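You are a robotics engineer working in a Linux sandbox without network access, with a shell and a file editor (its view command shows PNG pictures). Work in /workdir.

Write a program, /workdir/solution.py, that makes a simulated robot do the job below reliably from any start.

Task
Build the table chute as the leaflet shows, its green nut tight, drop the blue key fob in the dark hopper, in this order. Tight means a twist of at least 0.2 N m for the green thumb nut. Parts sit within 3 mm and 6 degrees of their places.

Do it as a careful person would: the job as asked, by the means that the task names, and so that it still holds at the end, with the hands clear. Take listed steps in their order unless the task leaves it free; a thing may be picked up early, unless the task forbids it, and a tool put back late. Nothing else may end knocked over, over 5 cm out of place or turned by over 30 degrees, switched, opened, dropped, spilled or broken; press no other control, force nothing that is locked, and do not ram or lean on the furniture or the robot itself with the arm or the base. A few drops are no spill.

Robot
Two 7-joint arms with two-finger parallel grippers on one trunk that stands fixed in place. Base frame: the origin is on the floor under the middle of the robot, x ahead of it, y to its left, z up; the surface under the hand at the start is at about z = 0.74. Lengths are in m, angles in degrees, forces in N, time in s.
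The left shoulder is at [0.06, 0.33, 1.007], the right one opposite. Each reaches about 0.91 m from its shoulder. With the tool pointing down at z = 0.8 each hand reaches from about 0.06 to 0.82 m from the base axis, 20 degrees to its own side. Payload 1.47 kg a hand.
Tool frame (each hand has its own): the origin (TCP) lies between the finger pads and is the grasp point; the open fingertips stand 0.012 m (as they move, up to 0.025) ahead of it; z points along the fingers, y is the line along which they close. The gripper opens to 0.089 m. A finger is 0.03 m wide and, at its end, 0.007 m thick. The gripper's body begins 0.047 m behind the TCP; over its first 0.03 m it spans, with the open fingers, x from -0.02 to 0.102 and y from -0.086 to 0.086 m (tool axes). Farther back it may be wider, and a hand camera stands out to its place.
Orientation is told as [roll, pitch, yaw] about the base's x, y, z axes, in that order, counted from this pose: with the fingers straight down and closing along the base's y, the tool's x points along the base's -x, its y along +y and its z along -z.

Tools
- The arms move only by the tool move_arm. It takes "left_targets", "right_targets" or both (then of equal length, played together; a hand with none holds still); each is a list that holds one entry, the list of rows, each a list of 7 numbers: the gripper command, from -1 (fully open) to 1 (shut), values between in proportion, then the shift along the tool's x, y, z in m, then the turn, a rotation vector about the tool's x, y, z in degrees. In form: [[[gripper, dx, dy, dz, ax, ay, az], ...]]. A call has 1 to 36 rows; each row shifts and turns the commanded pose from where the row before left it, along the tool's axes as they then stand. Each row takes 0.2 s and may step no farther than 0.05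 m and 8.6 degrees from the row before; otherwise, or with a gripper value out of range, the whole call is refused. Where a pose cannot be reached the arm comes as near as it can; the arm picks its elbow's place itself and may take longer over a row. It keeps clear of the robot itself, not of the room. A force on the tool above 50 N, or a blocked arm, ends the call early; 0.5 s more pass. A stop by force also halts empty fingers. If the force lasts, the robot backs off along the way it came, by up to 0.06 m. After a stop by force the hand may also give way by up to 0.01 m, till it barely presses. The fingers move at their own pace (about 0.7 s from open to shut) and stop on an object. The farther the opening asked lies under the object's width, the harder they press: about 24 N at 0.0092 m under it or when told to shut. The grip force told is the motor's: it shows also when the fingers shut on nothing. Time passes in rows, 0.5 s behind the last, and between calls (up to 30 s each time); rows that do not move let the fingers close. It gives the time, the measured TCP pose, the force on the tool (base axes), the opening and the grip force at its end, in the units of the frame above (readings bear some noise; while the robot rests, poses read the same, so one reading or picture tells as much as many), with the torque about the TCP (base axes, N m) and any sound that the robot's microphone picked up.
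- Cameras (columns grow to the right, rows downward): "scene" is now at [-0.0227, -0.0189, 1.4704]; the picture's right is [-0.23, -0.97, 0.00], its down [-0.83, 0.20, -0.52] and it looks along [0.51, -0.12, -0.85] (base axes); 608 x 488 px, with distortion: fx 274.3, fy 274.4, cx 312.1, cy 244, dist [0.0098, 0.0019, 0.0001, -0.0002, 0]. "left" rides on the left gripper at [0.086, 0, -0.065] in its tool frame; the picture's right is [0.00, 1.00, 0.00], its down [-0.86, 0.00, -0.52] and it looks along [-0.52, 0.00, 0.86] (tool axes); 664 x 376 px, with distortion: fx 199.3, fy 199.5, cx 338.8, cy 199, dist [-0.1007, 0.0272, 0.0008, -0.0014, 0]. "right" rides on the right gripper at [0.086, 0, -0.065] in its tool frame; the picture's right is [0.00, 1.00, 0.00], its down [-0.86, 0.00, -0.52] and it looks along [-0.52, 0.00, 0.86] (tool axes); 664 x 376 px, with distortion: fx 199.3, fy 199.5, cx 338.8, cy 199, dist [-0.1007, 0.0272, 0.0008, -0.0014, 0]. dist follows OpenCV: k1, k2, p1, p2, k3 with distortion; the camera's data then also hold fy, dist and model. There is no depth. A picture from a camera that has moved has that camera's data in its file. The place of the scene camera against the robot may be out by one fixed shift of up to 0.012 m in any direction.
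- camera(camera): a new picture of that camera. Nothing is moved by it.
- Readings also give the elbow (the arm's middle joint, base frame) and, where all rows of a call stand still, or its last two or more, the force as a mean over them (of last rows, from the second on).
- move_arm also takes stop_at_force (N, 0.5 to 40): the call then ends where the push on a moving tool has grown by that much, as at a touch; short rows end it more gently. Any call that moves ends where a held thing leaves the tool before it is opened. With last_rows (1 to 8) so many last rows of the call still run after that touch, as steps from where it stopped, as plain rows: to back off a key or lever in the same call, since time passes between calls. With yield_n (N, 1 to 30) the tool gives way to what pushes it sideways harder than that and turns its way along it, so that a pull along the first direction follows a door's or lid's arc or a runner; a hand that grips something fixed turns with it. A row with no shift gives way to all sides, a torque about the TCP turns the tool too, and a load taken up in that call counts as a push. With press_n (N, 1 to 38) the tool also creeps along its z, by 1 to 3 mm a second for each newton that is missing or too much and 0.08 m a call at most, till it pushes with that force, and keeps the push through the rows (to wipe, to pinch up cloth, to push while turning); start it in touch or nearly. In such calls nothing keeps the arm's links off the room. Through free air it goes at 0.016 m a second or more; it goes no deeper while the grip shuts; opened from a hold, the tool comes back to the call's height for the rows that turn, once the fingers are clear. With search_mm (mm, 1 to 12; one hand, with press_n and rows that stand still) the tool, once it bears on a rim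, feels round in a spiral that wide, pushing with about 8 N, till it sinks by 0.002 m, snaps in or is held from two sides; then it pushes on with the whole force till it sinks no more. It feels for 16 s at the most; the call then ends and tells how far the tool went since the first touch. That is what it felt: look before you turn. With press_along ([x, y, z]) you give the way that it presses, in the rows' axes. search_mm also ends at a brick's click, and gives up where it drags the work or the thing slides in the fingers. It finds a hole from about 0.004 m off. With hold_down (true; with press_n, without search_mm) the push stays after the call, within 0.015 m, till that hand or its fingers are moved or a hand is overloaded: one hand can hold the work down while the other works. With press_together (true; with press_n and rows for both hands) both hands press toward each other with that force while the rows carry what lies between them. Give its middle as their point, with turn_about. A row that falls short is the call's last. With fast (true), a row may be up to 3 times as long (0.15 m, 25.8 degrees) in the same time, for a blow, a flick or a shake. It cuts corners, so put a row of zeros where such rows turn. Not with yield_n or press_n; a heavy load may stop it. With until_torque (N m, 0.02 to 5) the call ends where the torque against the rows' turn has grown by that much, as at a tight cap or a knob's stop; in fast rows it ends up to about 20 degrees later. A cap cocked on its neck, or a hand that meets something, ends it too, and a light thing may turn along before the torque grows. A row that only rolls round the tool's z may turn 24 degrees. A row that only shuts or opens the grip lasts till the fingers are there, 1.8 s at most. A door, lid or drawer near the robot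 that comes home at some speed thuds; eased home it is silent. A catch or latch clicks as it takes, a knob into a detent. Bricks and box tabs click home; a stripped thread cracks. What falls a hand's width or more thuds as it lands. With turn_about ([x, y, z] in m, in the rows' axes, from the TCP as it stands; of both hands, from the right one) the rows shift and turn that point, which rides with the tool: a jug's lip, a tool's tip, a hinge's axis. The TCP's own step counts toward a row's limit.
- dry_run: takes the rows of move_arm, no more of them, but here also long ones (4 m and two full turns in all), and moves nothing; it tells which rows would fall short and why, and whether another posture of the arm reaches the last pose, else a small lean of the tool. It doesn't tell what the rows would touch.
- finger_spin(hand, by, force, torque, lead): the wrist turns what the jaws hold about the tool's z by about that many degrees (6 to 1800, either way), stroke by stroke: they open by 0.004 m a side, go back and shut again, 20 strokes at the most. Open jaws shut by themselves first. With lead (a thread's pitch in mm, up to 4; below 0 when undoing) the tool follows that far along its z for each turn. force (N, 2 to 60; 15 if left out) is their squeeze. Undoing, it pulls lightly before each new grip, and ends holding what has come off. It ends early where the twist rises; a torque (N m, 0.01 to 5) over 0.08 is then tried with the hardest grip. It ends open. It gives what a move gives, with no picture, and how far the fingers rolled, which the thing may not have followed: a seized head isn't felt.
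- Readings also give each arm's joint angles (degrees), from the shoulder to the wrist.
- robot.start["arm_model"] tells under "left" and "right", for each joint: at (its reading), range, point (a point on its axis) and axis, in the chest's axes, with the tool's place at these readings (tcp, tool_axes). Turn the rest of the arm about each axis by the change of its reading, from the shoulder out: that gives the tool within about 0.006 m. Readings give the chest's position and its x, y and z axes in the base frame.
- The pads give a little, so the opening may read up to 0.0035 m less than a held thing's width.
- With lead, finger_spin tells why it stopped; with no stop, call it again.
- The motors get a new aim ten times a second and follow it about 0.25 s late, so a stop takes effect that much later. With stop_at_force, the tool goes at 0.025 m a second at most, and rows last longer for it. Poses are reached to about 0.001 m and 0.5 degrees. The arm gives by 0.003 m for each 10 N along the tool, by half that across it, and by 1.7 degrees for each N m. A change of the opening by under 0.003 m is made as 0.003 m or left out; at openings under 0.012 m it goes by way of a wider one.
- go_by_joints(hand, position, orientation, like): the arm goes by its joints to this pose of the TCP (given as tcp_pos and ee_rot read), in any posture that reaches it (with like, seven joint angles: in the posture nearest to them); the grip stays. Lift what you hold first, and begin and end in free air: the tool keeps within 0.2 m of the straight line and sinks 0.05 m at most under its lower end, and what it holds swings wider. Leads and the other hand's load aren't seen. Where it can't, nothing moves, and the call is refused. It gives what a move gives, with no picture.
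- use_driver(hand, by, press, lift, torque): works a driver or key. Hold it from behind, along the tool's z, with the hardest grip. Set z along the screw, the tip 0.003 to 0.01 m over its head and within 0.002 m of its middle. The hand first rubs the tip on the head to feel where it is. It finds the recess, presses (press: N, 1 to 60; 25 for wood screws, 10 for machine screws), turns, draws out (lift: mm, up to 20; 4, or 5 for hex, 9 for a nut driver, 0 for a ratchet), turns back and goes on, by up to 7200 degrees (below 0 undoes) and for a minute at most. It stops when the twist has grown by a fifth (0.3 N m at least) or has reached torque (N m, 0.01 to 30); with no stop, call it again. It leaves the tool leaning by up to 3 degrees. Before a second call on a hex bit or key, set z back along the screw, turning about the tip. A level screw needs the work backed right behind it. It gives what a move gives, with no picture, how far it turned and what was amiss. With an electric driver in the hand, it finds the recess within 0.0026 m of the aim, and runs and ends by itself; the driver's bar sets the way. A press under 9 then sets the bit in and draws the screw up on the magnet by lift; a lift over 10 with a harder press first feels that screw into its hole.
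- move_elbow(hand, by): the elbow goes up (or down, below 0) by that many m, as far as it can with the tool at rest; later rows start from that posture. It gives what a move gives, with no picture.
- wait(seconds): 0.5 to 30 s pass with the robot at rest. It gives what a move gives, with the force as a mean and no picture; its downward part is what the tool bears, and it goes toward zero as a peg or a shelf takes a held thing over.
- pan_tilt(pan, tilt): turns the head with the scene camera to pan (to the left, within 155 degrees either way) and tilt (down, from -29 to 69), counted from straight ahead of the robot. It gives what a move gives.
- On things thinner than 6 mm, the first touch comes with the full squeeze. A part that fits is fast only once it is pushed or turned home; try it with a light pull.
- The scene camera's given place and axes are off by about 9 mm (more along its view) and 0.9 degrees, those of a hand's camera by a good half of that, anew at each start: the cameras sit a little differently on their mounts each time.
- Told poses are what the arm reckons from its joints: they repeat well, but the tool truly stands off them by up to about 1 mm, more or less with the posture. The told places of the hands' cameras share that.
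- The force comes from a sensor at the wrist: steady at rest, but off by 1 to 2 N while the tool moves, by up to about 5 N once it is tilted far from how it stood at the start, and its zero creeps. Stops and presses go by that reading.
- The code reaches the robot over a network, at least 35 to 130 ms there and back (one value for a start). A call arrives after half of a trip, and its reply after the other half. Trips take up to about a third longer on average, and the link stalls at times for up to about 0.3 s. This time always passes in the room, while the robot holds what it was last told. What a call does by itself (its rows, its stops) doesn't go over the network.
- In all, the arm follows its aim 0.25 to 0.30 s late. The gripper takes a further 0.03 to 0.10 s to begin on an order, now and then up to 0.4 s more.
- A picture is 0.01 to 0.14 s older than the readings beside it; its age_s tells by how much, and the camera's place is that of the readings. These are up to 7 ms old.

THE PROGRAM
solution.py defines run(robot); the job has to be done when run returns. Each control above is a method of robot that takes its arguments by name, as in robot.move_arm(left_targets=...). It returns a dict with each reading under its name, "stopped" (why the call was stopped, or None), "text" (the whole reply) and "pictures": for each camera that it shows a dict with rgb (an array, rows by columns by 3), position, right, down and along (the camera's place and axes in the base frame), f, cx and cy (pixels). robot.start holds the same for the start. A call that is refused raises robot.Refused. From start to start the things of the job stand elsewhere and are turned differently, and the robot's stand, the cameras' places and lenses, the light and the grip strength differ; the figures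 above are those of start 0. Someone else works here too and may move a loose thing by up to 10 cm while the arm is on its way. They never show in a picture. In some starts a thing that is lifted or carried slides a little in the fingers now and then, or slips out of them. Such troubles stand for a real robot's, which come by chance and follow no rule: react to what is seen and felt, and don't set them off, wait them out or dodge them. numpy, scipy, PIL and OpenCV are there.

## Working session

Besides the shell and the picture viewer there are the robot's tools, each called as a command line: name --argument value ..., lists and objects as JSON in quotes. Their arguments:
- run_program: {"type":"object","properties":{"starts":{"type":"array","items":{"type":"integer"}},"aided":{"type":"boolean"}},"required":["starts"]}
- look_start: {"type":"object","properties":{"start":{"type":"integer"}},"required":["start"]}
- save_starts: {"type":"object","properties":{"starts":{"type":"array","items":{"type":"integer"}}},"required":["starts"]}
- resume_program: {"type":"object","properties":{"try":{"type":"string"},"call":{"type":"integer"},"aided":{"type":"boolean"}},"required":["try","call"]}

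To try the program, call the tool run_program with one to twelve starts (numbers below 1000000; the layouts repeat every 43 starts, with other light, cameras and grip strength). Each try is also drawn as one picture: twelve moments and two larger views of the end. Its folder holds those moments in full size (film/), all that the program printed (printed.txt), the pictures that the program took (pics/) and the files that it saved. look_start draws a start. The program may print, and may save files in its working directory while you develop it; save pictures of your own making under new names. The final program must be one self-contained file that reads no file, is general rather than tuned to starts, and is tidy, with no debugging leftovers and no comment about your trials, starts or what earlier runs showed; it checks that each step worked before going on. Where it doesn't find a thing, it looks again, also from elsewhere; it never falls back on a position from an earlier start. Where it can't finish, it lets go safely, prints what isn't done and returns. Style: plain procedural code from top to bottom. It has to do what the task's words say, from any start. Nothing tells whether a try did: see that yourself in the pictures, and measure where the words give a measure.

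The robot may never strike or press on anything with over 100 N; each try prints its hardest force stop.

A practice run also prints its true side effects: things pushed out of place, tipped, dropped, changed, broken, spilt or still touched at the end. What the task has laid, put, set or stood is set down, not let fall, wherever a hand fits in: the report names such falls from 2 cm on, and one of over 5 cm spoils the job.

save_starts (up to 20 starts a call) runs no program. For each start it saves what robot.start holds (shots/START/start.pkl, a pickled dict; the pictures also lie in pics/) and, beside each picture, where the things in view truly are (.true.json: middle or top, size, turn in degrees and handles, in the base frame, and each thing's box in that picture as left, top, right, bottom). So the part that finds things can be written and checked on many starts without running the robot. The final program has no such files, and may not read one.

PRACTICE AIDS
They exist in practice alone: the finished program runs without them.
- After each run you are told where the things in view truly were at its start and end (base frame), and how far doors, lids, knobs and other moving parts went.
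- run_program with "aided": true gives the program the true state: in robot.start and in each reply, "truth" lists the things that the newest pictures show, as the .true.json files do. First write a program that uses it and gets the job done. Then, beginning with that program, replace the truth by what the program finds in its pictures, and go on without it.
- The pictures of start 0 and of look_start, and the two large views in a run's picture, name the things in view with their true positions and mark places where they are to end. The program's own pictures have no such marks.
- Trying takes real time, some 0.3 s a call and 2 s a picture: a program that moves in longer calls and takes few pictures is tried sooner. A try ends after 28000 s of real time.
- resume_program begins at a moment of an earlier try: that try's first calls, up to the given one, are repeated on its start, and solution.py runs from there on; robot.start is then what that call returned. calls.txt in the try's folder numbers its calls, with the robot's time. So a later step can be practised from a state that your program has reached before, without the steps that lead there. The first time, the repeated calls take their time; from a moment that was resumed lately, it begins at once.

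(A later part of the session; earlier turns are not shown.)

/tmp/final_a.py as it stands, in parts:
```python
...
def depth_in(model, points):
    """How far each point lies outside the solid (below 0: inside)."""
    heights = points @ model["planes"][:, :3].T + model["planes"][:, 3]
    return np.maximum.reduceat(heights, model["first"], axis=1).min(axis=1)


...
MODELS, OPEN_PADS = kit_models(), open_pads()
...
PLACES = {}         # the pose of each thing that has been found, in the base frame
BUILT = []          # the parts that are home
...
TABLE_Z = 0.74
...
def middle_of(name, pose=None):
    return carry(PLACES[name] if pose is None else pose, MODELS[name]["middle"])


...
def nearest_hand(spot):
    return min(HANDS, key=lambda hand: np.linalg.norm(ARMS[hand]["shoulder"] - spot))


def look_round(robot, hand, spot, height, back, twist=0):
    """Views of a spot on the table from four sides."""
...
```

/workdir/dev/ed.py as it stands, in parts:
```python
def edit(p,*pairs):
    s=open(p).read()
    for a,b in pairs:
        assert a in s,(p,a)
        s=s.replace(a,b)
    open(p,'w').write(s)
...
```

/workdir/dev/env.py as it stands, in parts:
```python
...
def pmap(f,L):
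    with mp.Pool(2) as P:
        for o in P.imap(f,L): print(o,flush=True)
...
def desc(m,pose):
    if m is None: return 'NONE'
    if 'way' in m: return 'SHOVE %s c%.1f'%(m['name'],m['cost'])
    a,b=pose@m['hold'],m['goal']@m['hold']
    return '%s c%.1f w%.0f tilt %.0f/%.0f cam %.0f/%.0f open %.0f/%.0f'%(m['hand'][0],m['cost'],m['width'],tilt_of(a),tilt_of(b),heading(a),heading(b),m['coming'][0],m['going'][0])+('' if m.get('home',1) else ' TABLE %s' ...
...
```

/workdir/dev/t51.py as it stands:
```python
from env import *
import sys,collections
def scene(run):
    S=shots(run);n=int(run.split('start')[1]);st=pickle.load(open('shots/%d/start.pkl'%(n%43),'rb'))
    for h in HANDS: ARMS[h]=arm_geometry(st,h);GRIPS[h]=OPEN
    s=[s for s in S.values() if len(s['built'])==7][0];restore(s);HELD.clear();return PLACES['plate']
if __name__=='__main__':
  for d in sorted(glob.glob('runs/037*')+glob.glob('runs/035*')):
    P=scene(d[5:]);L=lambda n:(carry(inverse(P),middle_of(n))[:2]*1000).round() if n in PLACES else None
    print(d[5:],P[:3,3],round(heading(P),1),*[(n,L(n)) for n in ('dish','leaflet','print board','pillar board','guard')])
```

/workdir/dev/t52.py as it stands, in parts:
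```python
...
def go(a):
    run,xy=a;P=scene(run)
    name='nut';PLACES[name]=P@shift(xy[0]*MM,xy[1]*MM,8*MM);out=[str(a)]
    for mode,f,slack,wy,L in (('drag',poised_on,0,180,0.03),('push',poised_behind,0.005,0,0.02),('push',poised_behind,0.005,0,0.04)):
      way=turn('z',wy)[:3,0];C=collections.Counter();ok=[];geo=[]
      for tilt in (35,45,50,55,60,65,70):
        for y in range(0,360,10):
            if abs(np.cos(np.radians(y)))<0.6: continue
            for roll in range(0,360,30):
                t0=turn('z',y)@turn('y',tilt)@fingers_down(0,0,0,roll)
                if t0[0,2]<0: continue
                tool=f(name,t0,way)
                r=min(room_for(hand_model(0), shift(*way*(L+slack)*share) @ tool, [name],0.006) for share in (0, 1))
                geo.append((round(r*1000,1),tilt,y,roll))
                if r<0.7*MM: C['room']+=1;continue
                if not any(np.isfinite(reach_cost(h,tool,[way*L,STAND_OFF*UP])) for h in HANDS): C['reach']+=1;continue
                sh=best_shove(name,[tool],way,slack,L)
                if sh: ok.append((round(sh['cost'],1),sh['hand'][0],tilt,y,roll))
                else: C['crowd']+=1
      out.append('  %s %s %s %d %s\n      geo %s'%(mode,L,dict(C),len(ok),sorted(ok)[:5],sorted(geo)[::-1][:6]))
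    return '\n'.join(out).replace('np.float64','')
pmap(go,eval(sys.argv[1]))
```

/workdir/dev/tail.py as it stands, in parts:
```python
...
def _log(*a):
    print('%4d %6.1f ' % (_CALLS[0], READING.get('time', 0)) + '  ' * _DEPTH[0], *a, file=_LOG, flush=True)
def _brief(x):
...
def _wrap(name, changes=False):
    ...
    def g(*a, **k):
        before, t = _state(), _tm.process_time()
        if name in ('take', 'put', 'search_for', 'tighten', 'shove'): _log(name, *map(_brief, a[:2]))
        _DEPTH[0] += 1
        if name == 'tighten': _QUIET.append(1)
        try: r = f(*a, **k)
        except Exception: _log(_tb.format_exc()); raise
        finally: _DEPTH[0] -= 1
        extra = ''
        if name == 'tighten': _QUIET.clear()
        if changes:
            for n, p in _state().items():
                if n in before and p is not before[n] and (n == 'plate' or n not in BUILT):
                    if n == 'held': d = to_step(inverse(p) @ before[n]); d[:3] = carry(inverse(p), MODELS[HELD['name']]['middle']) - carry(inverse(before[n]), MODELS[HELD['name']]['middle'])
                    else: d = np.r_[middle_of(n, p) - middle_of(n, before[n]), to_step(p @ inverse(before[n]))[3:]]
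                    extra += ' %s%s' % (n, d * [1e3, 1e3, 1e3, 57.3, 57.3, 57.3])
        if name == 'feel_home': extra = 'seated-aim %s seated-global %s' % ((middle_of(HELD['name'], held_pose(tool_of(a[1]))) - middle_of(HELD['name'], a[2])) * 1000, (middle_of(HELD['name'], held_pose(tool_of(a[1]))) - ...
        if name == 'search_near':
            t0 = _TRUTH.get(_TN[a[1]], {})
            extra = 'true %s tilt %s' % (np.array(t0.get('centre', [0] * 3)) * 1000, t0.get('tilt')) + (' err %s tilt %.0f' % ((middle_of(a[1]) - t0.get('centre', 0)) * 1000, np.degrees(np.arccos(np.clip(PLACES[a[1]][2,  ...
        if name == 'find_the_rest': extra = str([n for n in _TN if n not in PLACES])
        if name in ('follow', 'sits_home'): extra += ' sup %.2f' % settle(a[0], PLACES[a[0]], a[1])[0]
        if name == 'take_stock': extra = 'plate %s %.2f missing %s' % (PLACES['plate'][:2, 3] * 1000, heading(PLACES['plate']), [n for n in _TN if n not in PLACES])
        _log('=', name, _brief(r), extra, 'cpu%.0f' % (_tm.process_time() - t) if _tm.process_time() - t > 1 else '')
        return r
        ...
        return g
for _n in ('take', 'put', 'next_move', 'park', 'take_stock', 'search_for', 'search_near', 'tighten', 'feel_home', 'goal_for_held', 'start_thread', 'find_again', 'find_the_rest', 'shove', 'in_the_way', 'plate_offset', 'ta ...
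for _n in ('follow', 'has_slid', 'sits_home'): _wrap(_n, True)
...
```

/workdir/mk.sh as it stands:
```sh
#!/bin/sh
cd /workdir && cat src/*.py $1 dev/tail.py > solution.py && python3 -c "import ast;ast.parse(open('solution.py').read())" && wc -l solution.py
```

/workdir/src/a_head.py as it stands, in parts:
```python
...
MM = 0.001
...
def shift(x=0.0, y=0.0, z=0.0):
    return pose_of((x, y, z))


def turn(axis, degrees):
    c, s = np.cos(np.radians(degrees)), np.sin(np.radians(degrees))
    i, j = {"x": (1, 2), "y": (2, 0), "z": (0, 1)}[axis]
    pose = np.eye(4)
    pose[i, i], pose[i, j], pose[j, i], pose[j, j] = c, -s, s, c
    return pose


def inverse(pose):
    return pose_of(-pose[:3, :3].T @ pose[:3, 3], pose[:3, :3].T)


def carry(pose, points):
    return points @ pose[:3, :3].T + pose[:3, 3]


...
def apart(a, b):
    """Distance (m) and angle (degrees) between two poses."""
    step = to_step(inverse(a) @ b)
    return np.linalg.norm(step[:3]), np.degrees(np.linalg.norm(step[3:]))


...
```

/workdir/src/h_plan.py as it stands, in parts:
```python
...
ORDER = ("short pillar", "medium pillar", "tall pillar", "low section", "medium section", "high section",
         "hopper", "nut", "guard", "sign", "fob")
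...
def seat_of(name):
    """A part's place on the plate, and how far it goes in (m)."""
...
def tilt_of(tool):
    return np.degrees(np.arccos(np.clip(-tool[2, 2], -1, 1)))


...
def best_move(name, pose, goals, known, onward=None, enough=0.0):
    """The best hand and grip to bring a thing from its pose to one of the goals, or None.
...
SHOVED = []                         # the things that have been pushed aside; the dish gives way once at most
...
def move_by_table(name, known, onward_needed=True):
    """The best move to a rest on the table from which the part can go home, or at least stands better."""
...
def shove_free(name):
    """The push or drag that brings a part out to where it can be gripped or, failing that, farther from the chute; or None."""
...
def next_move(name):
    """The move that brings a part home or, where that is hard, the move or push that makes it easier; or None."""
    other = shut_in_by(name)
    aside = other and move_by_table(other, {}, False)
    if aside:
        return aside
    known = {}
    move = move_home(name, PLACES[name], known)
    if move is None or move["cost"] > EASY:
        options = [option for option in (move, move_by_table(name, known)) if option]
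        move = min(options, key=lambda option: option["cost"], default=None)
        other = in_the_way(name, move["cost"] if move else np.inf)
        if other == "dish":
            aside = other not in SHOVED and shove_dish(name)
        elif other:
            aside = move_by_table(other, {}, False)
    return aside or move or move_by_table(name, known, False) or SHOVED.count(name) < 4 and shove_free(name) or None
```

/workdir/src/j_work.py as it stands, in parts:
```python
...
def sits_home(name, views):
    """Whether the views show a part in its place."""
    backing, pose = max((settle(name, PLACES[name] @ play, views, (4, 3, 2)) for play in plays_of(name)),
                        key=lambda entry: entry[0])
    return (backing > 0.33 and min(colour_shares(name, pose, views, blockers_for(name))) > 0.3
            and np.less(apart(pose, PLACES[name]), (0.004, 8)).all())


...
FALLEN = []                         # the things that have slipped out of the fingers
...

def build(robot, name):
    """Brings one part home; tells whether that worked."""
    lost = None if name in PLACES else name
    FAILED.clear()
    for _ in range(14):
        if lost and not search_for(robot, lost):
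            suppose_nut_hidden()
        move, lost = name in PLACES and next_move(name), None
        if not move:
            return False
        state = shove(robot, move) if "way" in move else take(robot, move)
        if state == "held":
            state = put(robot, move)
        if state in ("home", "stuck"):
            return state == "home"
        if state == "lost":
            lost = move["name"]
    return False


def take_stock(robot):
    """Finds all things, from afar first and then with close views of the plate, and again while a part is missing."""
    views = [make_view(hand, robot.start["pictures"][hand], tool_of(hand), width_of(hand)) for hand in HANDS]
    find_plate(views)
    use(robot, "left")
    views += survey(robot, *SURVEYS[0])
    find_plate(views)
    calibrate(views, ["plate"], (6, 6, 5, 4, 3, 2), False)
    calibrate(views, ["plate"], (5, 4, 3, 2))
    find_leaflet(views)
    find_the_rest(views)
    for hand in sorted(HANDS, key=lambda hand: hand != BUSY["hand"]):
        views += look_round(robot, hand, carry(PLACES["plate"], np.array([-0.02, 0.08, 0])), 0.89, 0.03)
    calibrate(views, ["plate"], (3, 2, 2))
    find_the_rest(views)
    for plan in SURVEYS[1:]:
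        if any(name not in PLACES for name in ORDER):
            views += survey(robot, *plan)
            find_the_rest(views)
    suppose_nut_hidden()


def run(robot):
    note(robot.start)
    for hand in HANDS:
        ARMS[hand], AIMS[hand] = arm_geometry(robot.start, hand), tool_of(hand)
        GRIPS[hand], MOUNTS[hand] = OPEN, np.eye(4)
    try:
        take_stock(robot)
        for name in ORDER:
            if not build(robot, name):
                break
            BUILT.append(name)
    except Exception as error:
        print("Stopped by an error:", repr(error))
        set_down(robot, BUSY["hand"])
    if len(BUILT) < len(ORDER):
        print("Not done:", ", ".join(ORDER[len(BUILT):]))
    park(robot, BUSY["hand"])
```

```bash
cd /workdir && grep -n "BUILT" src/*.py; cat dev/ed.py; grep -n "def ground_under" -A12 src/*.py; grep -n "def blockers_for" -A8 src/*.py; grep -n "def follow" -A12 src/*.py; grep -n "def look_round" -A16 src/*.py; ls /tmp/*.py dev/ | tr '\n' ' '
```

```text
src/d_models.py:179:BUILT = []          # the parts that are home
src/h_plan.py:363:            for other in ORDER + ("dish",) if other in PLACES and other not in BUILT + [name]}
src/j_work.py:418:            BUILT.append(name)
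src/j_work.py:422:    if len(BUILT) < len(ORDER):
src/j_work.py:423:        print("Not done:", ", ".join(ORDER[len(BUILT):]))
def edit(p,*pairs):
    s=open(p).read()
    for a,b in pairs:
        assert a in s,(p,a)
        s=s.replace(a,b)
    open(p,'w').write(s)
def cut(p,a,b,new=''):
    s=open(p).read();i=s.index(a);j=s.index(b,i+1) if b else len(s)
    open(p,'w').write(s[:i]+new+s[j:])
src/g_find.py:100:def ground_under(spot):
src/g_find.py-101-    """The point under a spot on which a thing would rest: on the table, the plate, a board or in the dish."""
src/g_find.py-102-    heights = [TABLE_Z]
src/g_find.py-103-    for name, top in FLOORS.items():
src/g_find.py-104-        if name in PLACES:
src/g_find.py-105-            x, y, _ = carry(inverse(PLACES[name]), np.r_[spot[:2], TABLE_Z])
src/g_find.py-106-            if depth_in(BODIES[name], np.array([[x, y, MM]]))[0] < 0:
src/g_find.py-107-                heights.append(PLACES[name][2, 3] + top * MM)
src/g_find.py-108-    return np.r_[spot[:2], max(heights)]
src/g_find.py-109-
src/g_find.py-110-
src/g_find.py-111-def set_at(name, pose, ground):
src/g_find.py-112-    """A pose on level ground, moved to bring the thing's middle over this point of the ground."""
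src/e_vision.py:188:def blockers_for(*names):
src/e_vision.py-189-    return [(MODELS[name], pose) for name, pose in PLACES.items() if name not in names and name != "dish"]
src/e_vision.py-190-
src/e_vision.py-191-
src/e_vision.py-192-def fit(model, pose, views, stiffness, blockers=(), reaches=(4, 3, 2, 2), in_hand=False):
src/e_vision.py-193-    """The pose nearby that lays the model's edges on those in the views."""
src/e_vision.py-194-    drift = np.zeros(6)
src/e_vision.py-195-    for reach in reaches:
src/e_vision.py-196-        parts = [edge_equations(view, model, pose, reach, blockers, in_hand) for view in views]
src/g_find.py:268:def follow(name, views, least=SEEN):
src/g_find.py-269-    """Fits a known thing anew; tells whether it is still about there."""
src/g_find.py-270-    backing, pose = settle(name, PLACES[name], views)
src/g_find.py-271-    if backing > least:
src/g_find.py-272-        PLACES[name] = pose
src/g_find.py-273-    return backing > least
src/g_find.py-274-
src/g_find.py-275-
src/g_find.py-276-def find_board(board, views):
src/g_find.py-277-    """Finds a board by its outline with its racks full."""
src/g_find.py-278-    known = {name: PLACES.pop(name) for name in (board, *RACKED[board]) if name in PLACES}
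src/g_find.py-279-    found = find("full " + board, views)
src/g_find.py-280-    PLACES.update(known)
src/i_route.py:140:def look_round(robot, hand, spot, height, back, twist=0):
src/i_route.py-141-    """Views of a spot on the table from four sides."""
src/i_route.py-142-    views = []
src/i_route.py-143-    if use(robot, hand):
src/i_route.py-144-        set_grip(robot, hand, OPEN)
src/i_route.py-145-        bearing = np.degrees(np.arctan2(*(spot - ARMS[hand]["shoulder"])[1::-1])) + twist
src/i_route.py-146-        turns = (50, 135, 225, 310) if SIDE[hand] * joints_of(hand)[6] < 0 else (310, 225, 135, 50)
src/i_route.py-147-        for degrees in turns:
src/i_route.py-148-            tool = fingers_down(*spot[:2], height, bearing + SIDE[hand] * degrees) @ shift(x=back)
src/i_route.py-149-            while room_for(hand_model(OPEN), within_reach(hand, tool)) < MARGIN and tool[2, 3] < 1.15:
src/i_route.py-150-                tool = raised(tool, 0.03)
src/i_route.py-151-            if travel(robot, hand, within_reach(hand, tool)):
src/i_route.py-152-                views.append(look(robot, hand))
src/i_route.py-153-    return views
src/i_route.py-154-
src/i_route.py-155-
src/i_route.py-156-def survey(robot, distances, height, back, twist):
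/tmp/b.py /tmp/body.py /tmp/e.py /tmp/e1.py /tmp/final.py /tmp/final_a.py /tmp/q.py /tmp/res.py /tmp/st.py /tmp/t.py /tmp/t1.py /tmp/t2.py /tmp/t3.py /tmp/t4.py /tmp/t5.py /tmp/t6.py /tmp/t7.py /tmp/x.py /tmp/x2.py  dev/: L.sh P2.pkl P3.pkl P4.pkl aim.py ba.py bounce.py c1.py c2.py c3.py c4.py c5.py cam.py dish.py drops.py e31.py e32.py e33.py e34.py ed.py env.py f1.py f2.py f3.py fob.py h1.py h2.py h3.py k1.py kin0.py lf.py m1.py m2.py m3.py m4.py m5.py m6.py map.py mem.py mk_true.py mkres.py mont.py nut.py nut2.py p1.py p2.py p3.py p4.py plates.pkl q.py q2.py r1.py r2.py r3.py s1.py s2.py s3.py shape.py shapes.py sum.py t1.py t10.py t11.py t12.py t13.py t14.py t15.py t16.py t17.py t18.py t19.py t2.py t20.py t21.py t22.py t23.py t24.py t25.py t26.py t3.py t4.py t40.py t41.py t42.py t43.py t44.py t45.py t46.py t47.py t48.py t49.py t5.py t50.py t51.py t52.py t6.py t7.py t8.py t9.py tab.py tail.py v1.py v2.py v3.py v4.py v5.py v6.py x1.py x2.py x3.py x4.py xlib.py 
```

```bash
cd /workdir && cat src/i_route.py
```

```text
# ---------------------------------------------------------------- routes through free air

MARGIN, STRAY = 0.02, 0.03      # the room that a swing keeps, and how far the middle of a long one may stray


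def held_pose(tool):
    return tool @ inverse(HELD["hold"])


def room_at(hand, tool, joints):
    """How far the arm, its hand and what it holds are from the table and all things."""
    solids = [(hand_model(width_of(hand)), tool)] + ([(BODIES[HELD["name"]], held_pose(tool))] if HELD else [])
    return min([room_for(model, pose, enough=MARGIN + STRAY) for model, pose in solids] + [forearm_room(hand, joints)])


def ladder(hand, tool, joints):
    """Poses that lead up and away from a pose step by step, each with its joint angles."""
    rungs, room = [(tool, joints)], room_at(hand, tool, joints)
    while len(rungs) < 11 and tool[2, 3] < 1.22:
        inward = unit((ARMS[hand]["shoulder"] - tool[:3, 3]) * (1, 1, 0))
        aside, options = np.cross(UP, inward), []
        for rank, way in enumerate((UP, -tool[:3, 2], UP + inward, UP - inward, inward, aside, -aside, -inward)):
            step = 0.04 * unit(way)
            posture = best_posture(ARMS[hand], shift(*step) @ tool, joints)[0]
            if posture is not None and np.abs(posture - joints).max() < 45:
                rooms = [room_at(hand, shift(*step * share) @ tool, posture) for share in (0.3, 0.65, 1)]
                options.append((min(*rooms, room + MM, 0.008) - rank * 0.1 * MM, rooms[-1], step, posture))
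                if min(rooms) >= min(room, 0.008):
                    break
        least, reached, step, posture = max(options, key=lambda entry: entry[0], default=(-np.inf,) * 4)
        if least < min(room - MM, 0.003):
            break
        tool, joints, room = shift(*step) @ tool, posture, reached
        rungs.append((tool, joints))
    return rungs


def swing_is_clear(hand, start, end, wary):
    """Whether the arm keeps its margin between two postures; a wary swing also stays near the straight line and may stray."""
    degrees, leeway = np.abs(end - start).max(), 0.04 if wary else 0.25
    path = np.linspace(start, end, int(degrees / 2.5) + 2)
    margins = MARGIN + wary * STRAY * min(degrees / 120, 1) * np.sin(np.linspace(0, np.pi, len(path)))
    tools = arm_poses(ARMS[hand], path)[0]
    places = tools[:, :3, 3]
    line = np.linspace(places[0], places[-1], 30)
    if (places[:, 2].min() < min(places[0, 2], places[-1, 2]) - leeway
            or np.linalg.norm(places[:, None] - line, axis=2).min(axis=1).max() > 0.13 + leeway):
        return False
    coarse_first = sorted(range(len(path)), key=lambda k: (k not in (0, len(path) - 1), k % 5))
    return all(room_at(hand, tools[k], path[k]) > margins[k] - 1e-6 for k in coarse_first)


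def swings_between(hand, start, end, detour, wary):
    """Clear swings from one posture to another as (pose, joints), straight or by way of a high pose; else None."""
    arm = ARMS[hand]
    last = (arm_poses(arm, end)[0][0], end)
    if not detour:
        return [last] if swing_is_clear(hand, start, end, wary) else None
    halfway = (start + end) / 2
    for height in (1.1, 1.2, 1.28):
        tool = arm_poses(arm, halfway)[0][0]
        tool = within_reach(hand, raised(tool, max(height - tool[2, 3], 0)))
        joints = best_posture(arm, tool, halfway)[0]
        if joints is not None and swing_is_clear(hand, start, joints, wary) and swing_is_clear(hand, joints, end, wary):
            return [(tool, joints), last]
    return None


def within_reach(hand, tool):
    """The pose, drawn level toward the middle of the arm's reach till the arm gets there with ease."""
    for _ in range(40):
        if best_posture(ARMS[hand], tool)[1] < 5:
            break
        tool = shift(*0.02 * unit(np.array([0.4, SIDE[hand] * 0.3, tool[2, 3]]) - tool[:3, 3])) @ tool
    return tool


def route_to(hand, target):
    """The lowest clear route as (poses to climb through, swings, poses to sink through), or None."""
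    joints = best_posture(ARMS[hand], target)[0]
    if joints is None or room_at(hand, target, joints) < -0.003:
        return None
    out, back = ladder(hand, tool_of(hand), joints_of(hand)), ladder(hand, target, joints)
    free_out, free_back = ([k for k, rung in enumerate(rungs) if room_at(hand, *rung) >= MARGIN] for rungs in (out, back))
    pairs = sorted(((i, j) for i in free_out for j in free_back), key=lambda pair: pair[0] ** 2 + pair[1] ** 2)
    for wary, detour in ((True, False), (True, True), (False, False), (False, True)):
        for i, j in pairs[::-1][:12] if detour else pairs:
            swings = swings_between(hand, out[i][1], back[j][1], detour, wary)
            if swings:
                return ([pose for pose, _ in out[1:i + 1]], swings[:-1] + [back[j]], [pose for pose, _ in back[:j][::-1]])
    return None


def is_next_door(hand, target):
    """Whether the straight way to the target is short, and no tighter than its ends."""
    distance, angle = apart(tool_of(hand), target)
    if distance > 0.06 or angle > 12:
        return False
    rooms = [room_at(hand, between(tool_of(hand), target, share), joints_of(hand)) for share in np.linspace(0, 1, 9)]
    return distance < 0.012 or min(rooms) > max(min(rooms[0], rooms[-1], 0.008) - MM, 0)


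def travel(robot, hand, target):
    """Brings the tool to the target through free air; tells whether it got there. Stopped on the way down, it backs out."""
    if is_next_door(hand, target):
        return glide(robot, hand, target, stop_at_force=6)
    climb, swings, sink = route_to(hand, target) or ([], [], [])
    if not (swings and glide(robot, hand, *climb) and all(swing(robot, hand, *stage) for stage in swings)):
        return False
    if glide(robot, hand, *sink[:-1]) and glide(robot, hand, *sink[-1:], stop_at_force=6):
        return True
    passed = np.argmin([apart(pose, tool_of(hand))[0] for pose in sink])
    glide(robot, hand, *sink[:passed][::-1], swings[-1][0])
    return False


def park(robot, hand):
    """Puts a hand up and aside, turned as it needs the least motion."""
    spots = [fingers_down(0.27, SIDE[hand] * 0.55, 1.13, yaw) for yaw in range(0, 360, 30)]
    spots.sort(key=lambda spot: best_posture(ARMS[hand], spot, joints_of(hand))[1])
    return any(travel(robot, hand, spot) for spot in spots[:3])


def use(robot, hand):
    """Makes this hand the busy one; tells whether the other is out of its way."""
    if BUSY["hand"] != hand and park(robot, BUSY["hand"]):
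        BUSY["hand"] = hand
    return BUSY["hand"] == hand


# ---------------------------------------------------------------- looking round

SURVEYS = (((0.225,), 1.08, 0.10, 0), ((0.12, 0.36), 1.0, 0.07, 40), ((0.08, 0.25, 0.42), 0.95, 0.04, 20))


def nearest_hand(spot):
    return min(HANDS, key=lambda hand: np.linalg.norm(ARMS[hand]["shoulder"] - spot))


def look_round(robot, hand, spot, height, back, twist=0):
    """Views of a spot on the table from four sides."""
    views = []
    if use(robot, hand):
        set_grip(robot, hand, OPEN)
        bearing = np.degrees(np.arctan2(*(spot - ARMS[hand]["shoulder"])[1::-1])) + twist
        turns = (50, 135, 225, 310) if SIDE[hand] * joints_of(hand)[6] < 0 else (310, 225, 135, 50)
        for degrees in turns:
            tool = fingers_down(*spot[:2], height, bearing + SIDE[hand] * degrees) @ shift(x=back)
            while room_for(hand_model(OPEN), within_reach(hand, tool)) < MARGIN and tool[2, 3] < 1.15:
                tool = raised(tool, 0.03)
            if travel(robot, hand, within_reach(hand, tool)):
                views.append(look(robot, hand))
    return views


def survey(robot, distances, height, back, twist):
    """Views of the whole table, each half by the hand on its side, at these distances from the plate's middle."""
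    views = []
    for hand in sorted(HANDS, key=lambda hand: hand != BUSY["hand"]):
        for distance in distances:
            spot = carry(PLACES["plate"], np.array([0.03, 0.075 + SIDE[hand] * distance, 0]))
            views += look_round(robot, hand, spot, height, back, twist)
    return views
```

```bash
cd /workdir && cp -r src /tmp/src_a && python3 - <<'E'
import sys;sys.path.insert(0,'dev')
from ed import *
edit('src/h_plan.py',
('''    return aside or move or move_by_table(name, known, False) or SHOVED.count(name) < 4 and shove_free(name) or None
''','''    return aside or move or move_by_table(name, known, False) or SHOVED.count(name) < 4 and shove_free(name) or None


def at_the_plate(name):
    """Whether a thing is on the plate, over it or close beside it."""
    x, y, _ = carry(inverse(PLACES["plate"]), middle_of(name))
    return depth_in(MODELS["plate"], np.array([[x, y, MM]]))[0] < 0.025


def move_away(name):
    """The next move or push that brings a part from the plate to the table, or None."""
    if not at_the_plate(name):
        return None
    known = {}
    return move_by_table(name, known) or move_by_table(name, known, False) or SHOVED.count(name) < 8 and shove_free(name) or None
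'''))
edit('src/j_work.py',
('''def build(robot, name):
    """Brings one part home; tells whether that worked."""''','''def work_on(robot, name, plan):
    """Makes the moves that a plan gives for one part, as long as there are any; tells whether the part has come home."""'''),
('name in PLACES and next_move(name), None','name in PLACES and plan(name), None'),
('''def take_stock(robot):''','''def lay_aside(robot, name):
    work_on(robot, name, move_away)
    return name in PLACES and not at_the_plate(name)


def dig_out(robot, name):
    """Takes the chute down, last part first, till a part that has fallen under it lies aside; tells whether it does.

    What is left standing has to sit home still. Once the nut is on, the chute stays as it is.
    """
    if "nut" in BUILT or name not in PLACES or not at_the_plate(name) or middle_of(name)[2] > TABLE_Z + 0.04:
        return False
    chute = PLACES["plate"] @ seat_of("medium pillar")[0][:, 3]
    while BUILT and lay_aside(robot, BUILT.pop()):
        if lay_aside(robot, name):
            views = look_round(robot, nearest_hand(chute[:3]), chute[:3], 0.96, 0.07)
            if all(sits_home(part, views) for part in BUILT):
                return True
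    return False


def take_stock(robot):'''),
('''        for name in ORDER:
            if not build(robot, name):
                break
            BUILT.append(name)
''','''        for _ in range(3 * len(ORDER)):
            name = ORDER[len(BUILT)]
            if work_on(robot, name, next_move):
                BUILT.append(name)
            elif not dig_out(robot, name):
                break
            if len(BUILT) == len(ORDER):
                break
'''))
edit('src/j_work.py',
('''    chute = PLACES["plate"] @ seat_of("medium pillar")[0][:, 3]
''','''    chute = (PLACES["plate"] @ seat_of("medium pillar")[0])[:3, 3]
'''),('nearest_hand(chute[:3]), chute[:3]','nearest_hand(chute), chute'))
E
cat > dev/t53.py <<'E'
from t51 import *
def go(a):
    run,xy=a;P=scene(run);SHOVED.clear()
    name='nut';PLACES[name]=P@shift(xy[0]*MM,xy[1]*MM,8*MM);out=[str(a)];t=time.time()
    def play(n,plan):
        for k in range(5):
            m=plan(n)
            out.append('  %s: %s cpu %.0f'%(n,desc(m,PLACES[m['name']] if m else None)+((' %s tilt %.0f %s'%(m['way']*m['length'],tilt_of(m['tool']),m['slack'])) if m and 'way' in m else '')+(' '+m['name'] if m and m['name']!=n else ''),time.time()-t))
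            if not m: return False
            if 'way' in m: PLACES[m['name']]=shift(*m['way']*m['length'])@PLACES[m['name']];SHOVED.append(m['name'])
            else:
                PLACES[m['name']]=m['goal']
                if m['home']: return True
            if plan is move_away and not at_the_plate(n): return False
    if not play(name,next_move):
        while BUILT:
            last=BUILT.pop();play(last,move_away)
            if at_the_plate(last): out.append('STUCK');break
            play(name,move_away)
            if not at_the_plate(name): break
        for n in ORDER[len(BUILT):]:
            if not play(n,next_move): out.append('FAIL');break
            BUILT.append(n)
    return '\n'.join(out).replace('np.float64','')
pmap(go,eval(sys.argv[1]))
E
time timeout 570 python3 dev/t53.py "[('037_start1044',(6,131)),('037_start1040',(0,128))]"
```

```text
('037_start1044', (6, 131))
  nut: NONE cpu 53
  hopper: l c9.6 w32 tilt 20/20 cam -0/135 open 52/52 TABLE [0.51 0.29 0.74] cpu 60
  nut: NONE cpu 106
  high section: r c4.1 w56 tilt 10/10 cam 90/-180 open 76/76 TABLE [0.47 0.03 0.74] cpu 113
  nut: NONE cpu 158
  medium section: r c3.5 w56 tilt 0/0 cam 90/-90 open 76/76 TABLE [ 0.46 -0.07  0.74] cpu 167
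  nut: NONE cpu 213
  low section: r c3.5 w56 tilt 0/0 cam 90/45 open 76/76 TABLE [0.49 0.13 0.74] cpu 217
  nut: SHOVE nut c7.5 [0.02 0.   0.  ] tilt 45 0.005 cpu 248
  nut: SHOVE nut c1.6 [0.06 0.   0.  ] tilt 25 0 cpu 280
  nut: r c10.6 w27 tilt 10/10 cam 30/120 open 47/47 TABLE [0.45 0.21 0.74] cpu 294
  low section: r c0.3 w56 tilt 0/0 cam 45/90 open 76/76 cpu 295
  medium section: r c0.3 w56 tilt 0/0 cam -90/90 open 76/76 cpu 295
  high section: r c0.5 w56 tilt 10/10 cam 180/90 open 76/76 cpu 296
  hopper: l c2.8 w32 tilt 20/20 cam 135/-0 open 52/52 cpu 296
  nut: l c8.0 w27 tilt 20/20 cam -150/-15 open 47/47 cpu 305
  guard: r c4.9 w58 tilt 33/50 cam 142/90 open 78/78 cpu 307
  sign: r c4.0 w60 tilt 20/20 cam 3/180 open 80/80 cpu 310
  fob: l c2.3 w6 tilt 10/10 cam -88/-0 open 26/26 cpu 312
('037_start1040', (0, 128))
  nut: NONE cpu 45
  hopper: l c7.3 w32 tilt 0/0 cam -0/45 open 52/52 TABLE [0.36 0.26 0.74] cpu 52
  nut: NONE cpu 86
  high section: r c3.6 w56 tilt 0/0 cam -90/0 open 76/76 TABLE [0.63 0.   0.74] cpu 93
  nut: NONE cpu 128
  medium section: r c3.6 w56 tilt 0/0 cam 90/-45 open 76/76 TABLE [0.32 0.   0.74] cpu 133
  nut: NONE cpu 166
  low section: r c3.6 w56 tilt 0/0 cam 90/45 open 76/76 TABLE [0.33 0.1  0.74] cpu 176
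  nut: r c15.0 w27 tilt 10/10 cam -90/-45 open 47/47 TABLE [ 0.36 -0.06  0.74] cpu 182
  low section: r c0.3 w56 tilt 0/0 cam 45/90 open 76/76 cpu 184
  medium section: r c0.3 w56 tilt 0/0 cam -45/90 open 76/76 cpu 187
  high section: r c0.3 w56 tilt 0/0 cam 0/-90 open 76/76 cpu 187
  hopper: l c1.7 w32 tilt 0/0 cam 45/-0 open 52/52 cpu 188
  nut: l c3.5 w27 tilt 0/0 cam 105/-15 open 47/47 cpu 201
  guard: r c5.1 w58 tilt 27/50 cam -82/-90 open 78/78 cpu 207
  sign: r c4.1 w60 tilt 20/20 cam 6/180 open 80/80 cpu 210
  fob: r c2.1 w6 tilt 0/0 cam 96/-90 open 26/26 cpu 212
real	5m12.938s
user	8m41.457s
sys	0m0.157s
```

```bash
cd /workdir && grep -n "^def find(" -A32 src/g_find.py; python3 - <<'E'
import sys;sys.path.insert(0,'dev')
from ed import *
edit('src/j_work.py',
('''def dig_out(robot, name):''','''def lies_under_chute(name):
    """Whether a part lies low at the plate, or has fallen and shows nowhere."""
    if name not in PLACES:
        return name in FALLEN
    return at_the_plate(name) and middle_of(name)[2] < TABLE_Z + 0.04


def dig_out(robot, name):'''),
('''name not in PLACES or not at_the_plate(name) or middle_of(name)[2] > TABLE_Z + 0.04:''','''not lies_under_chute(name):'''))
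edit('dev/tail.py',("'creep_round', 'comes_down')","'creep_round', 'comes_down', 'dig_out', 'move_away', 'lay_aside')"),
("if name in ('take', 'put', 'search_for', 'tighten', 'shove')","if name in ('take', 'put', 'search_for', 'tighten', 'shove', 'dig_out', 'lay_aside')"))
E
cat > /tmp/inj.py <<'E'


_HIDE = []
_ts, _ln, _wo = take_stock, loose_near, work_on
def take_stock(robot):
    _ts(robot)
    P = PLACES['plate']
    spot = {(64, -17): (6, 131), (49, -7): (0, 128), (44, -12): (28, 95)}.get(tuple(int(round(v * 100)) for v in P[:2, 3]))
    if spot:
        goals = [(P @ shift(spot[0] * MM, spot[1] * MM, 8 * MM) @ turn('z', a), 0.03) for a in range(0, 360, 15)]
        def plan(name):
            if apart(PLACES[name], goals[0][0])[0] < 0.005: return None
            m = best_move(name, PLACES[name], goals, {})
            return m and {**m, 'home': False}
        _wo(robot, 'nut', plan)
        _HIDE.append(1)
        _log('INJECTED', _brief(inverse(P) @ PLACES['nut']))
def loose_near(name, places): return [o for o in _ln(name, places) if not (o == 'nut' and _HIDE)]
def work_on(robot, name, plan):
    if name == 'nut' and _HIDE:
        _HIDE.clear(); FALLEN.append('nut'); del PLACES['nut']
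    return _wo(robot, name, plan)
E
./mk.sh /tmp/inj.py
```

```text
240:def find(name, views, near=None, guesses=()):
241-    """Looks for a thing at the guessed poses, then in one stance after the other; notes its place if it is there.
242-
243-    Near is given with close views of that place, and there the thing may also lean. The nut looks the same
244-    from both ends, so it keeps the end up that it had in the first guess.
245-    """
246-    PLACES.pop(name, None)
247-    rivals = [other for other in PILLAR_UNDER if name in PILLAR_UNDER and other != name and other not in PLACES]
248-    guessed = [settle(name, pose, views, may_lean=near is not None) for pose in guesses]
249-    best, place = max([(SEEN, None)] + guessed, key=lambda entry: entry[0])
250-    for k, stance in enumerate(STANCES[name] + [None] * (near is not None)):
251-        if best > (SURE if near is None else CERTAIN) and (name != "guard" or k == 0):
252-            break
253-        found = leaning_sightings(name, views, near) if stance is None else sightings(name, views, stance, near)
254-        for backing, pose in sorted(found, key=lambda entry: -entry[0]):
255-            if backing > best and all(settle(other, pose, views)[0] < backing for other in rivals):
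256-                best, place = backing, pose
257-    if place is None:
258-        return False
259-    if name in PILLAR_HEIGHT and abs(place[2, 2]) < 0.9:
260-        along = [settle(name, place @ shift(z=z * MM), views, may_lean=near is not None) for z in range(-24, 25, 6)]
261-        place = max([(best, place)] + along, key=lambda entry: entry[0])[1]
262-    if name == "nut" and place[:3, 2] @ (guesses[0][:3, 2] if guesses else UP) < 0:
263-        place = place @ turned_over(name)
264-    PLACES[name] = right_way_up(place, views) if name == "sign" and place[2, 2] < 0.9 else place
265-    return True
266-
267-
268-def follow(name, views, least=SEEN):
269-    """Fits a known thing anew; tells whether it is still about there."""
270-    backing, pose = settle(name, PLACES[name], views)
271-    if backing > least:
272-        PLACES[name] = pose
2341 solution.py
```

run_program --starts '[1053,1044,1043,1042]' --aided true

```text
start 1053: the program ran to its end; ended at 1070 s after 549 calls; force stops 0; side effects: none; picture: runs/039_start1053/film.png
truly, at the start (base frame, m): short pillar middle [0.675, 0.265, 0.773], turned 166.0 degrees; low slide section middle [0.518, 0.174, 0.774], turned -99.0 degrees; medium pillar middle [0.731, 0.396, 0.797], turned -74.0 degrees; medium slide section middle [0.608, 0.342, 0.777], turned -71.0 degrees; tall pillar middle [0.714, 0.453, 0.818], turned -74.0 degrees; high-walled slide section middle [0.506, 0.316, 0.781], turned 134.0 degrees; dark hopper middle [0.75, -0.261, 0.762], turned -81.0 degrees; green sign middle [0.509, -0.392, 0.763], turned -91.0 degrees; orange dish guard middle [0.656, -0.446, 0.745], turned 3.0 degrees; green thumb nut middle [0.751, -0.118, 0.747], turned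 38.0 degrees; blue key fob middle [0.512, -0.249, 0.755], turned -91.0 degrees; dark hopper top [0.722, -0.266, 0.754], turned -81.0 degrees
truly, at the end (base frame, m): short pillar middle [0.64, -0.021, 0.781], turned 90.0 degrees; low slide section middle [0.641, -0.028, 0.834], turned -90.0 degrees; medium pillar middle [0.64, 0.046, 0.799], turned -90.0 degrees; medium slide section middle [0.64, 0.04, 0.873], turned -90.0 degrees; tall pillar middle [0.64, 0.113, 0.82], turned 0.0 degrees; high-walled slide section middle [0.64, 0.108, 0.92], turned -90.0 degrees; dark hopper middle [0.668, 0.113, 0.984], turned -90.0 degrees; green sign middle [0.592, 0.046, 0.765], turned 90.0 degrees; orange dish guard middle [0.64, -0.194, 0.793], turned -180.0 degrees; green thumb nut middle [0.722, 0.112, 0.983], turned -137.0 degrees; blue key fob middle [0.604, -0.119, 0.756], turned 18.0 degrees; dark hopper top [0.64, 0.113, 0.976], turned -90.0 degrees

start 1044: the program ran to its end; ended at 1928 s after 952 calls; force stops 0; side effects: none; picture: runs/039_start1044/film.png
truly, at the start (base frame, m): short pillar middle [0.462, 0.064, 0.773], turned -98.0 degrees; low slide section middle [0.638, 0.195, 0.774], turned -121.0 degrees; medium pillar middle [0.768, 0.224, 0.797], turned -92.0 degrees; medium slide section middle [0.584, 0.331, 0.777], turned -73.0 degrees; tall pillar middle [0.77, 0.284, 0.818], turned -92.0 degrees; high-walled slide section middle [0.506, -0.088, 0.781], turned 179.0 degrees; dark hopper middle [0.635, -0.322, 0.762], turned -83.0 degrees; green sign middle [0.496, -0.349, 0.763], turned -88.0 degrees; orange dish guard middle [0.703, -0.512, 0.745], turned -128.0 degrees; green thumb nut middle [0.523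, -0.494, 0.747], turned 125.0 degrees; blue key fob middle [0.49, -0.206, 0.755], turned -88.0 degrees; dark hopper top [0.607, -0.326, 0.754], turned -83.0 degrees
truly, at the end (base frame, m): short pillar middle [0.64, -0.07, 0.781], turned 180.0 degrees; low slide section middle [0.64, -0.077, 0.834], turned -90.0 degrees; medium pillar middle [0.64, -0.004, 0.799], turned -90.0 degrees; medium slide section middle [0.64, -0.011, 0.873], turned -90.0 degrees; tall pillar middle [0.64, 0.063, 0.82], turned -90.0 degrees; high-walled slide section middle [0.64, 0.059, 0.92], turned -90.0 degrees; dark hopper middle [0.669, 0.062, 0.984], turned -90.0 degrees; green sign middle [0.592, -0.003, 0.765], turned 90.0 degrees; orange dish guard middle [0.64, -0.244, 0.793], turned -180.0 degrees; green thumb nut middle [0.722, 0.062, 0.983], turned 108.0 degrees; blue key fob middle [0.629, -0.182, 0.762], turned -62.0 degrees; dark hopper top [0.64, 0.062, 0.976], turned -90.0 degrees

start 1043: the program ran to its end; ended at 2366 s after 1049 calls; force stops 0; side effects: none; picture: runs/039_start1043/film.png
truly, at the start (base frame, m): short pillar middle [0.726, 0.399, 0.75], turned -80.0 degrees; low slide section middle [0.57, 0.264, 0.774], turned -84.0 degrees; medium pillar middle [0.663, 0.356, 0.797], turned -88.0 degrees; medium slide section middle [0.336, 0.309, 0.777], turned -64.0 degrees; tall pillar middle [0.66, 0.416, 0.818], turned -88.0 degrees; high-walled slide section middle [0.346, 0.482, 0.781], turned 108.0 degrees; dark hopper middle [0.573, -0.226, 0.762], turned 171.0 degrees; green sign middle [0.323, -0.293, 0.763], turned -104.0 degrees; orange dish guard middle [0.391, -0.251, 0.748], turned -60.0 degrees;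 green thumb nut middle [0.481, -0.308, 0.747], turned -6.0 degrees; blue key fob middle [0.358, -0.154, 0.755], turned -104.0 degrees; dark hopper top [0.577, -0.199, 0.754], turned 171.0 degrees; print board middle [0.339, -0.227, 0.751], turned -104.0 degrees
truly, at the end (base frame, m): short pillar middle [0.49, 0.029, 0.781], turned 90.0 degrees; low slide section middle [0.491, 0.022, 0.834], turned -90.0 degrees; medium pillar middle [0.49, 0.096, 0.799], turned 90.0 degrees; medium slide section middle [0.49, 0.089, 0.873], turned -90.0 degrees; tall pillar middle [0.49, 0.163, 0.82], turned 0.0 degrees; high-walled slide section middle [0.49, 0.158, 0.92], turned -90.0 degrees; dark hopper middle [0.519, 0.162, 0.984], turned -90.0 degrees; green sign middle [0.398, 0.109, 0.748], turned 49.0 degrees; orange dish guard middle [0.49, -0.146, 0.793], turned 180.0 degrees; green thumb nut middle [0.572, 0.162, 0.983], turned -161.0 degrees; blue key fob middle [0.358, -0.154, 0.755], turned -104.0 degrees; dark hopper top [0.49, 0.163, 0.976], turned -90.0 degrees
Not done: sign, fob

start 1042: the program ran to its end; ended at 910 s after 447 calls; force stops 0; side effects: none; picture: runs/039_start1042/film.png
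truly, at the start (base frame, m): short pillar middle [0.703, 0.349, 0.773], turned -112.0 degrees; low slide section middle [0.389, 0.185, 0.774], turned -100.0 degrees; medium pillar middle [0.507, 0.31, 0.797], turned -95.0 degrees; medium slide section middle [0.349, 0.379, 0.777], turned -93.0 degrees; tall pillar middle [0.511, 0.37, 0.818], turned -95.0 degrees; high-walled slide section middle [0.314, 0.083, 0.781], turned -168.0 degrees; dark hopper middle [0.533, -0.304, 0.762], turned -128.0 degrees; green sign middle [0.29, -0.307, 0.763], turned -94.0 degrees; orange dish guard middle [0.347, -0.261, 0.748], turned -11.0 degrees; green thumb nut middle [0.318, -0.422, 0.747], turned -60.0 degrees; blue key fob middle [0.299, -0.165, 0.755], turned -94.0 degrees; dark hopper top [0.511, -0.287, 0.754], turned -128.0 degrees; clear dish middle [0.44, -0.115, 0.772], turned -92.0 degrees
truly, at the end (base frame, m): low slide section middle [0.44, -0.028, 0.834], turned -90.0 degrees; medium pillar middle [0.44, 0.046, 0.799], turned -90.0 degrees; medium slide section middle [0.44, 0.039, 0.873], turned -90.0 degrees; tall pillar middle [0.44, 0.113, 0.82], turned 90.0 degrees; high-walled slide section middle [0.44, 0.108, 0.92], turned -90.0 degrees; dark hopper middle [0.469, 0.112, 0.984], turned -90.0 degrees; green sign middle [0.392, 0.046, 0.765], turned 90.0 degrees; orange dish guard middle [0.44, -0.196, 0.793], turned -180.0 degrees; green thumb nut middle [0.522, 0.112, 0.983], turned -154.0 degrees; blue key fob middle [0.431, -0.121, 0.756], turned 106.0 degrees; dark hopper top [0.44, 0.113, 0.976], turned -90.0 degrees
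```

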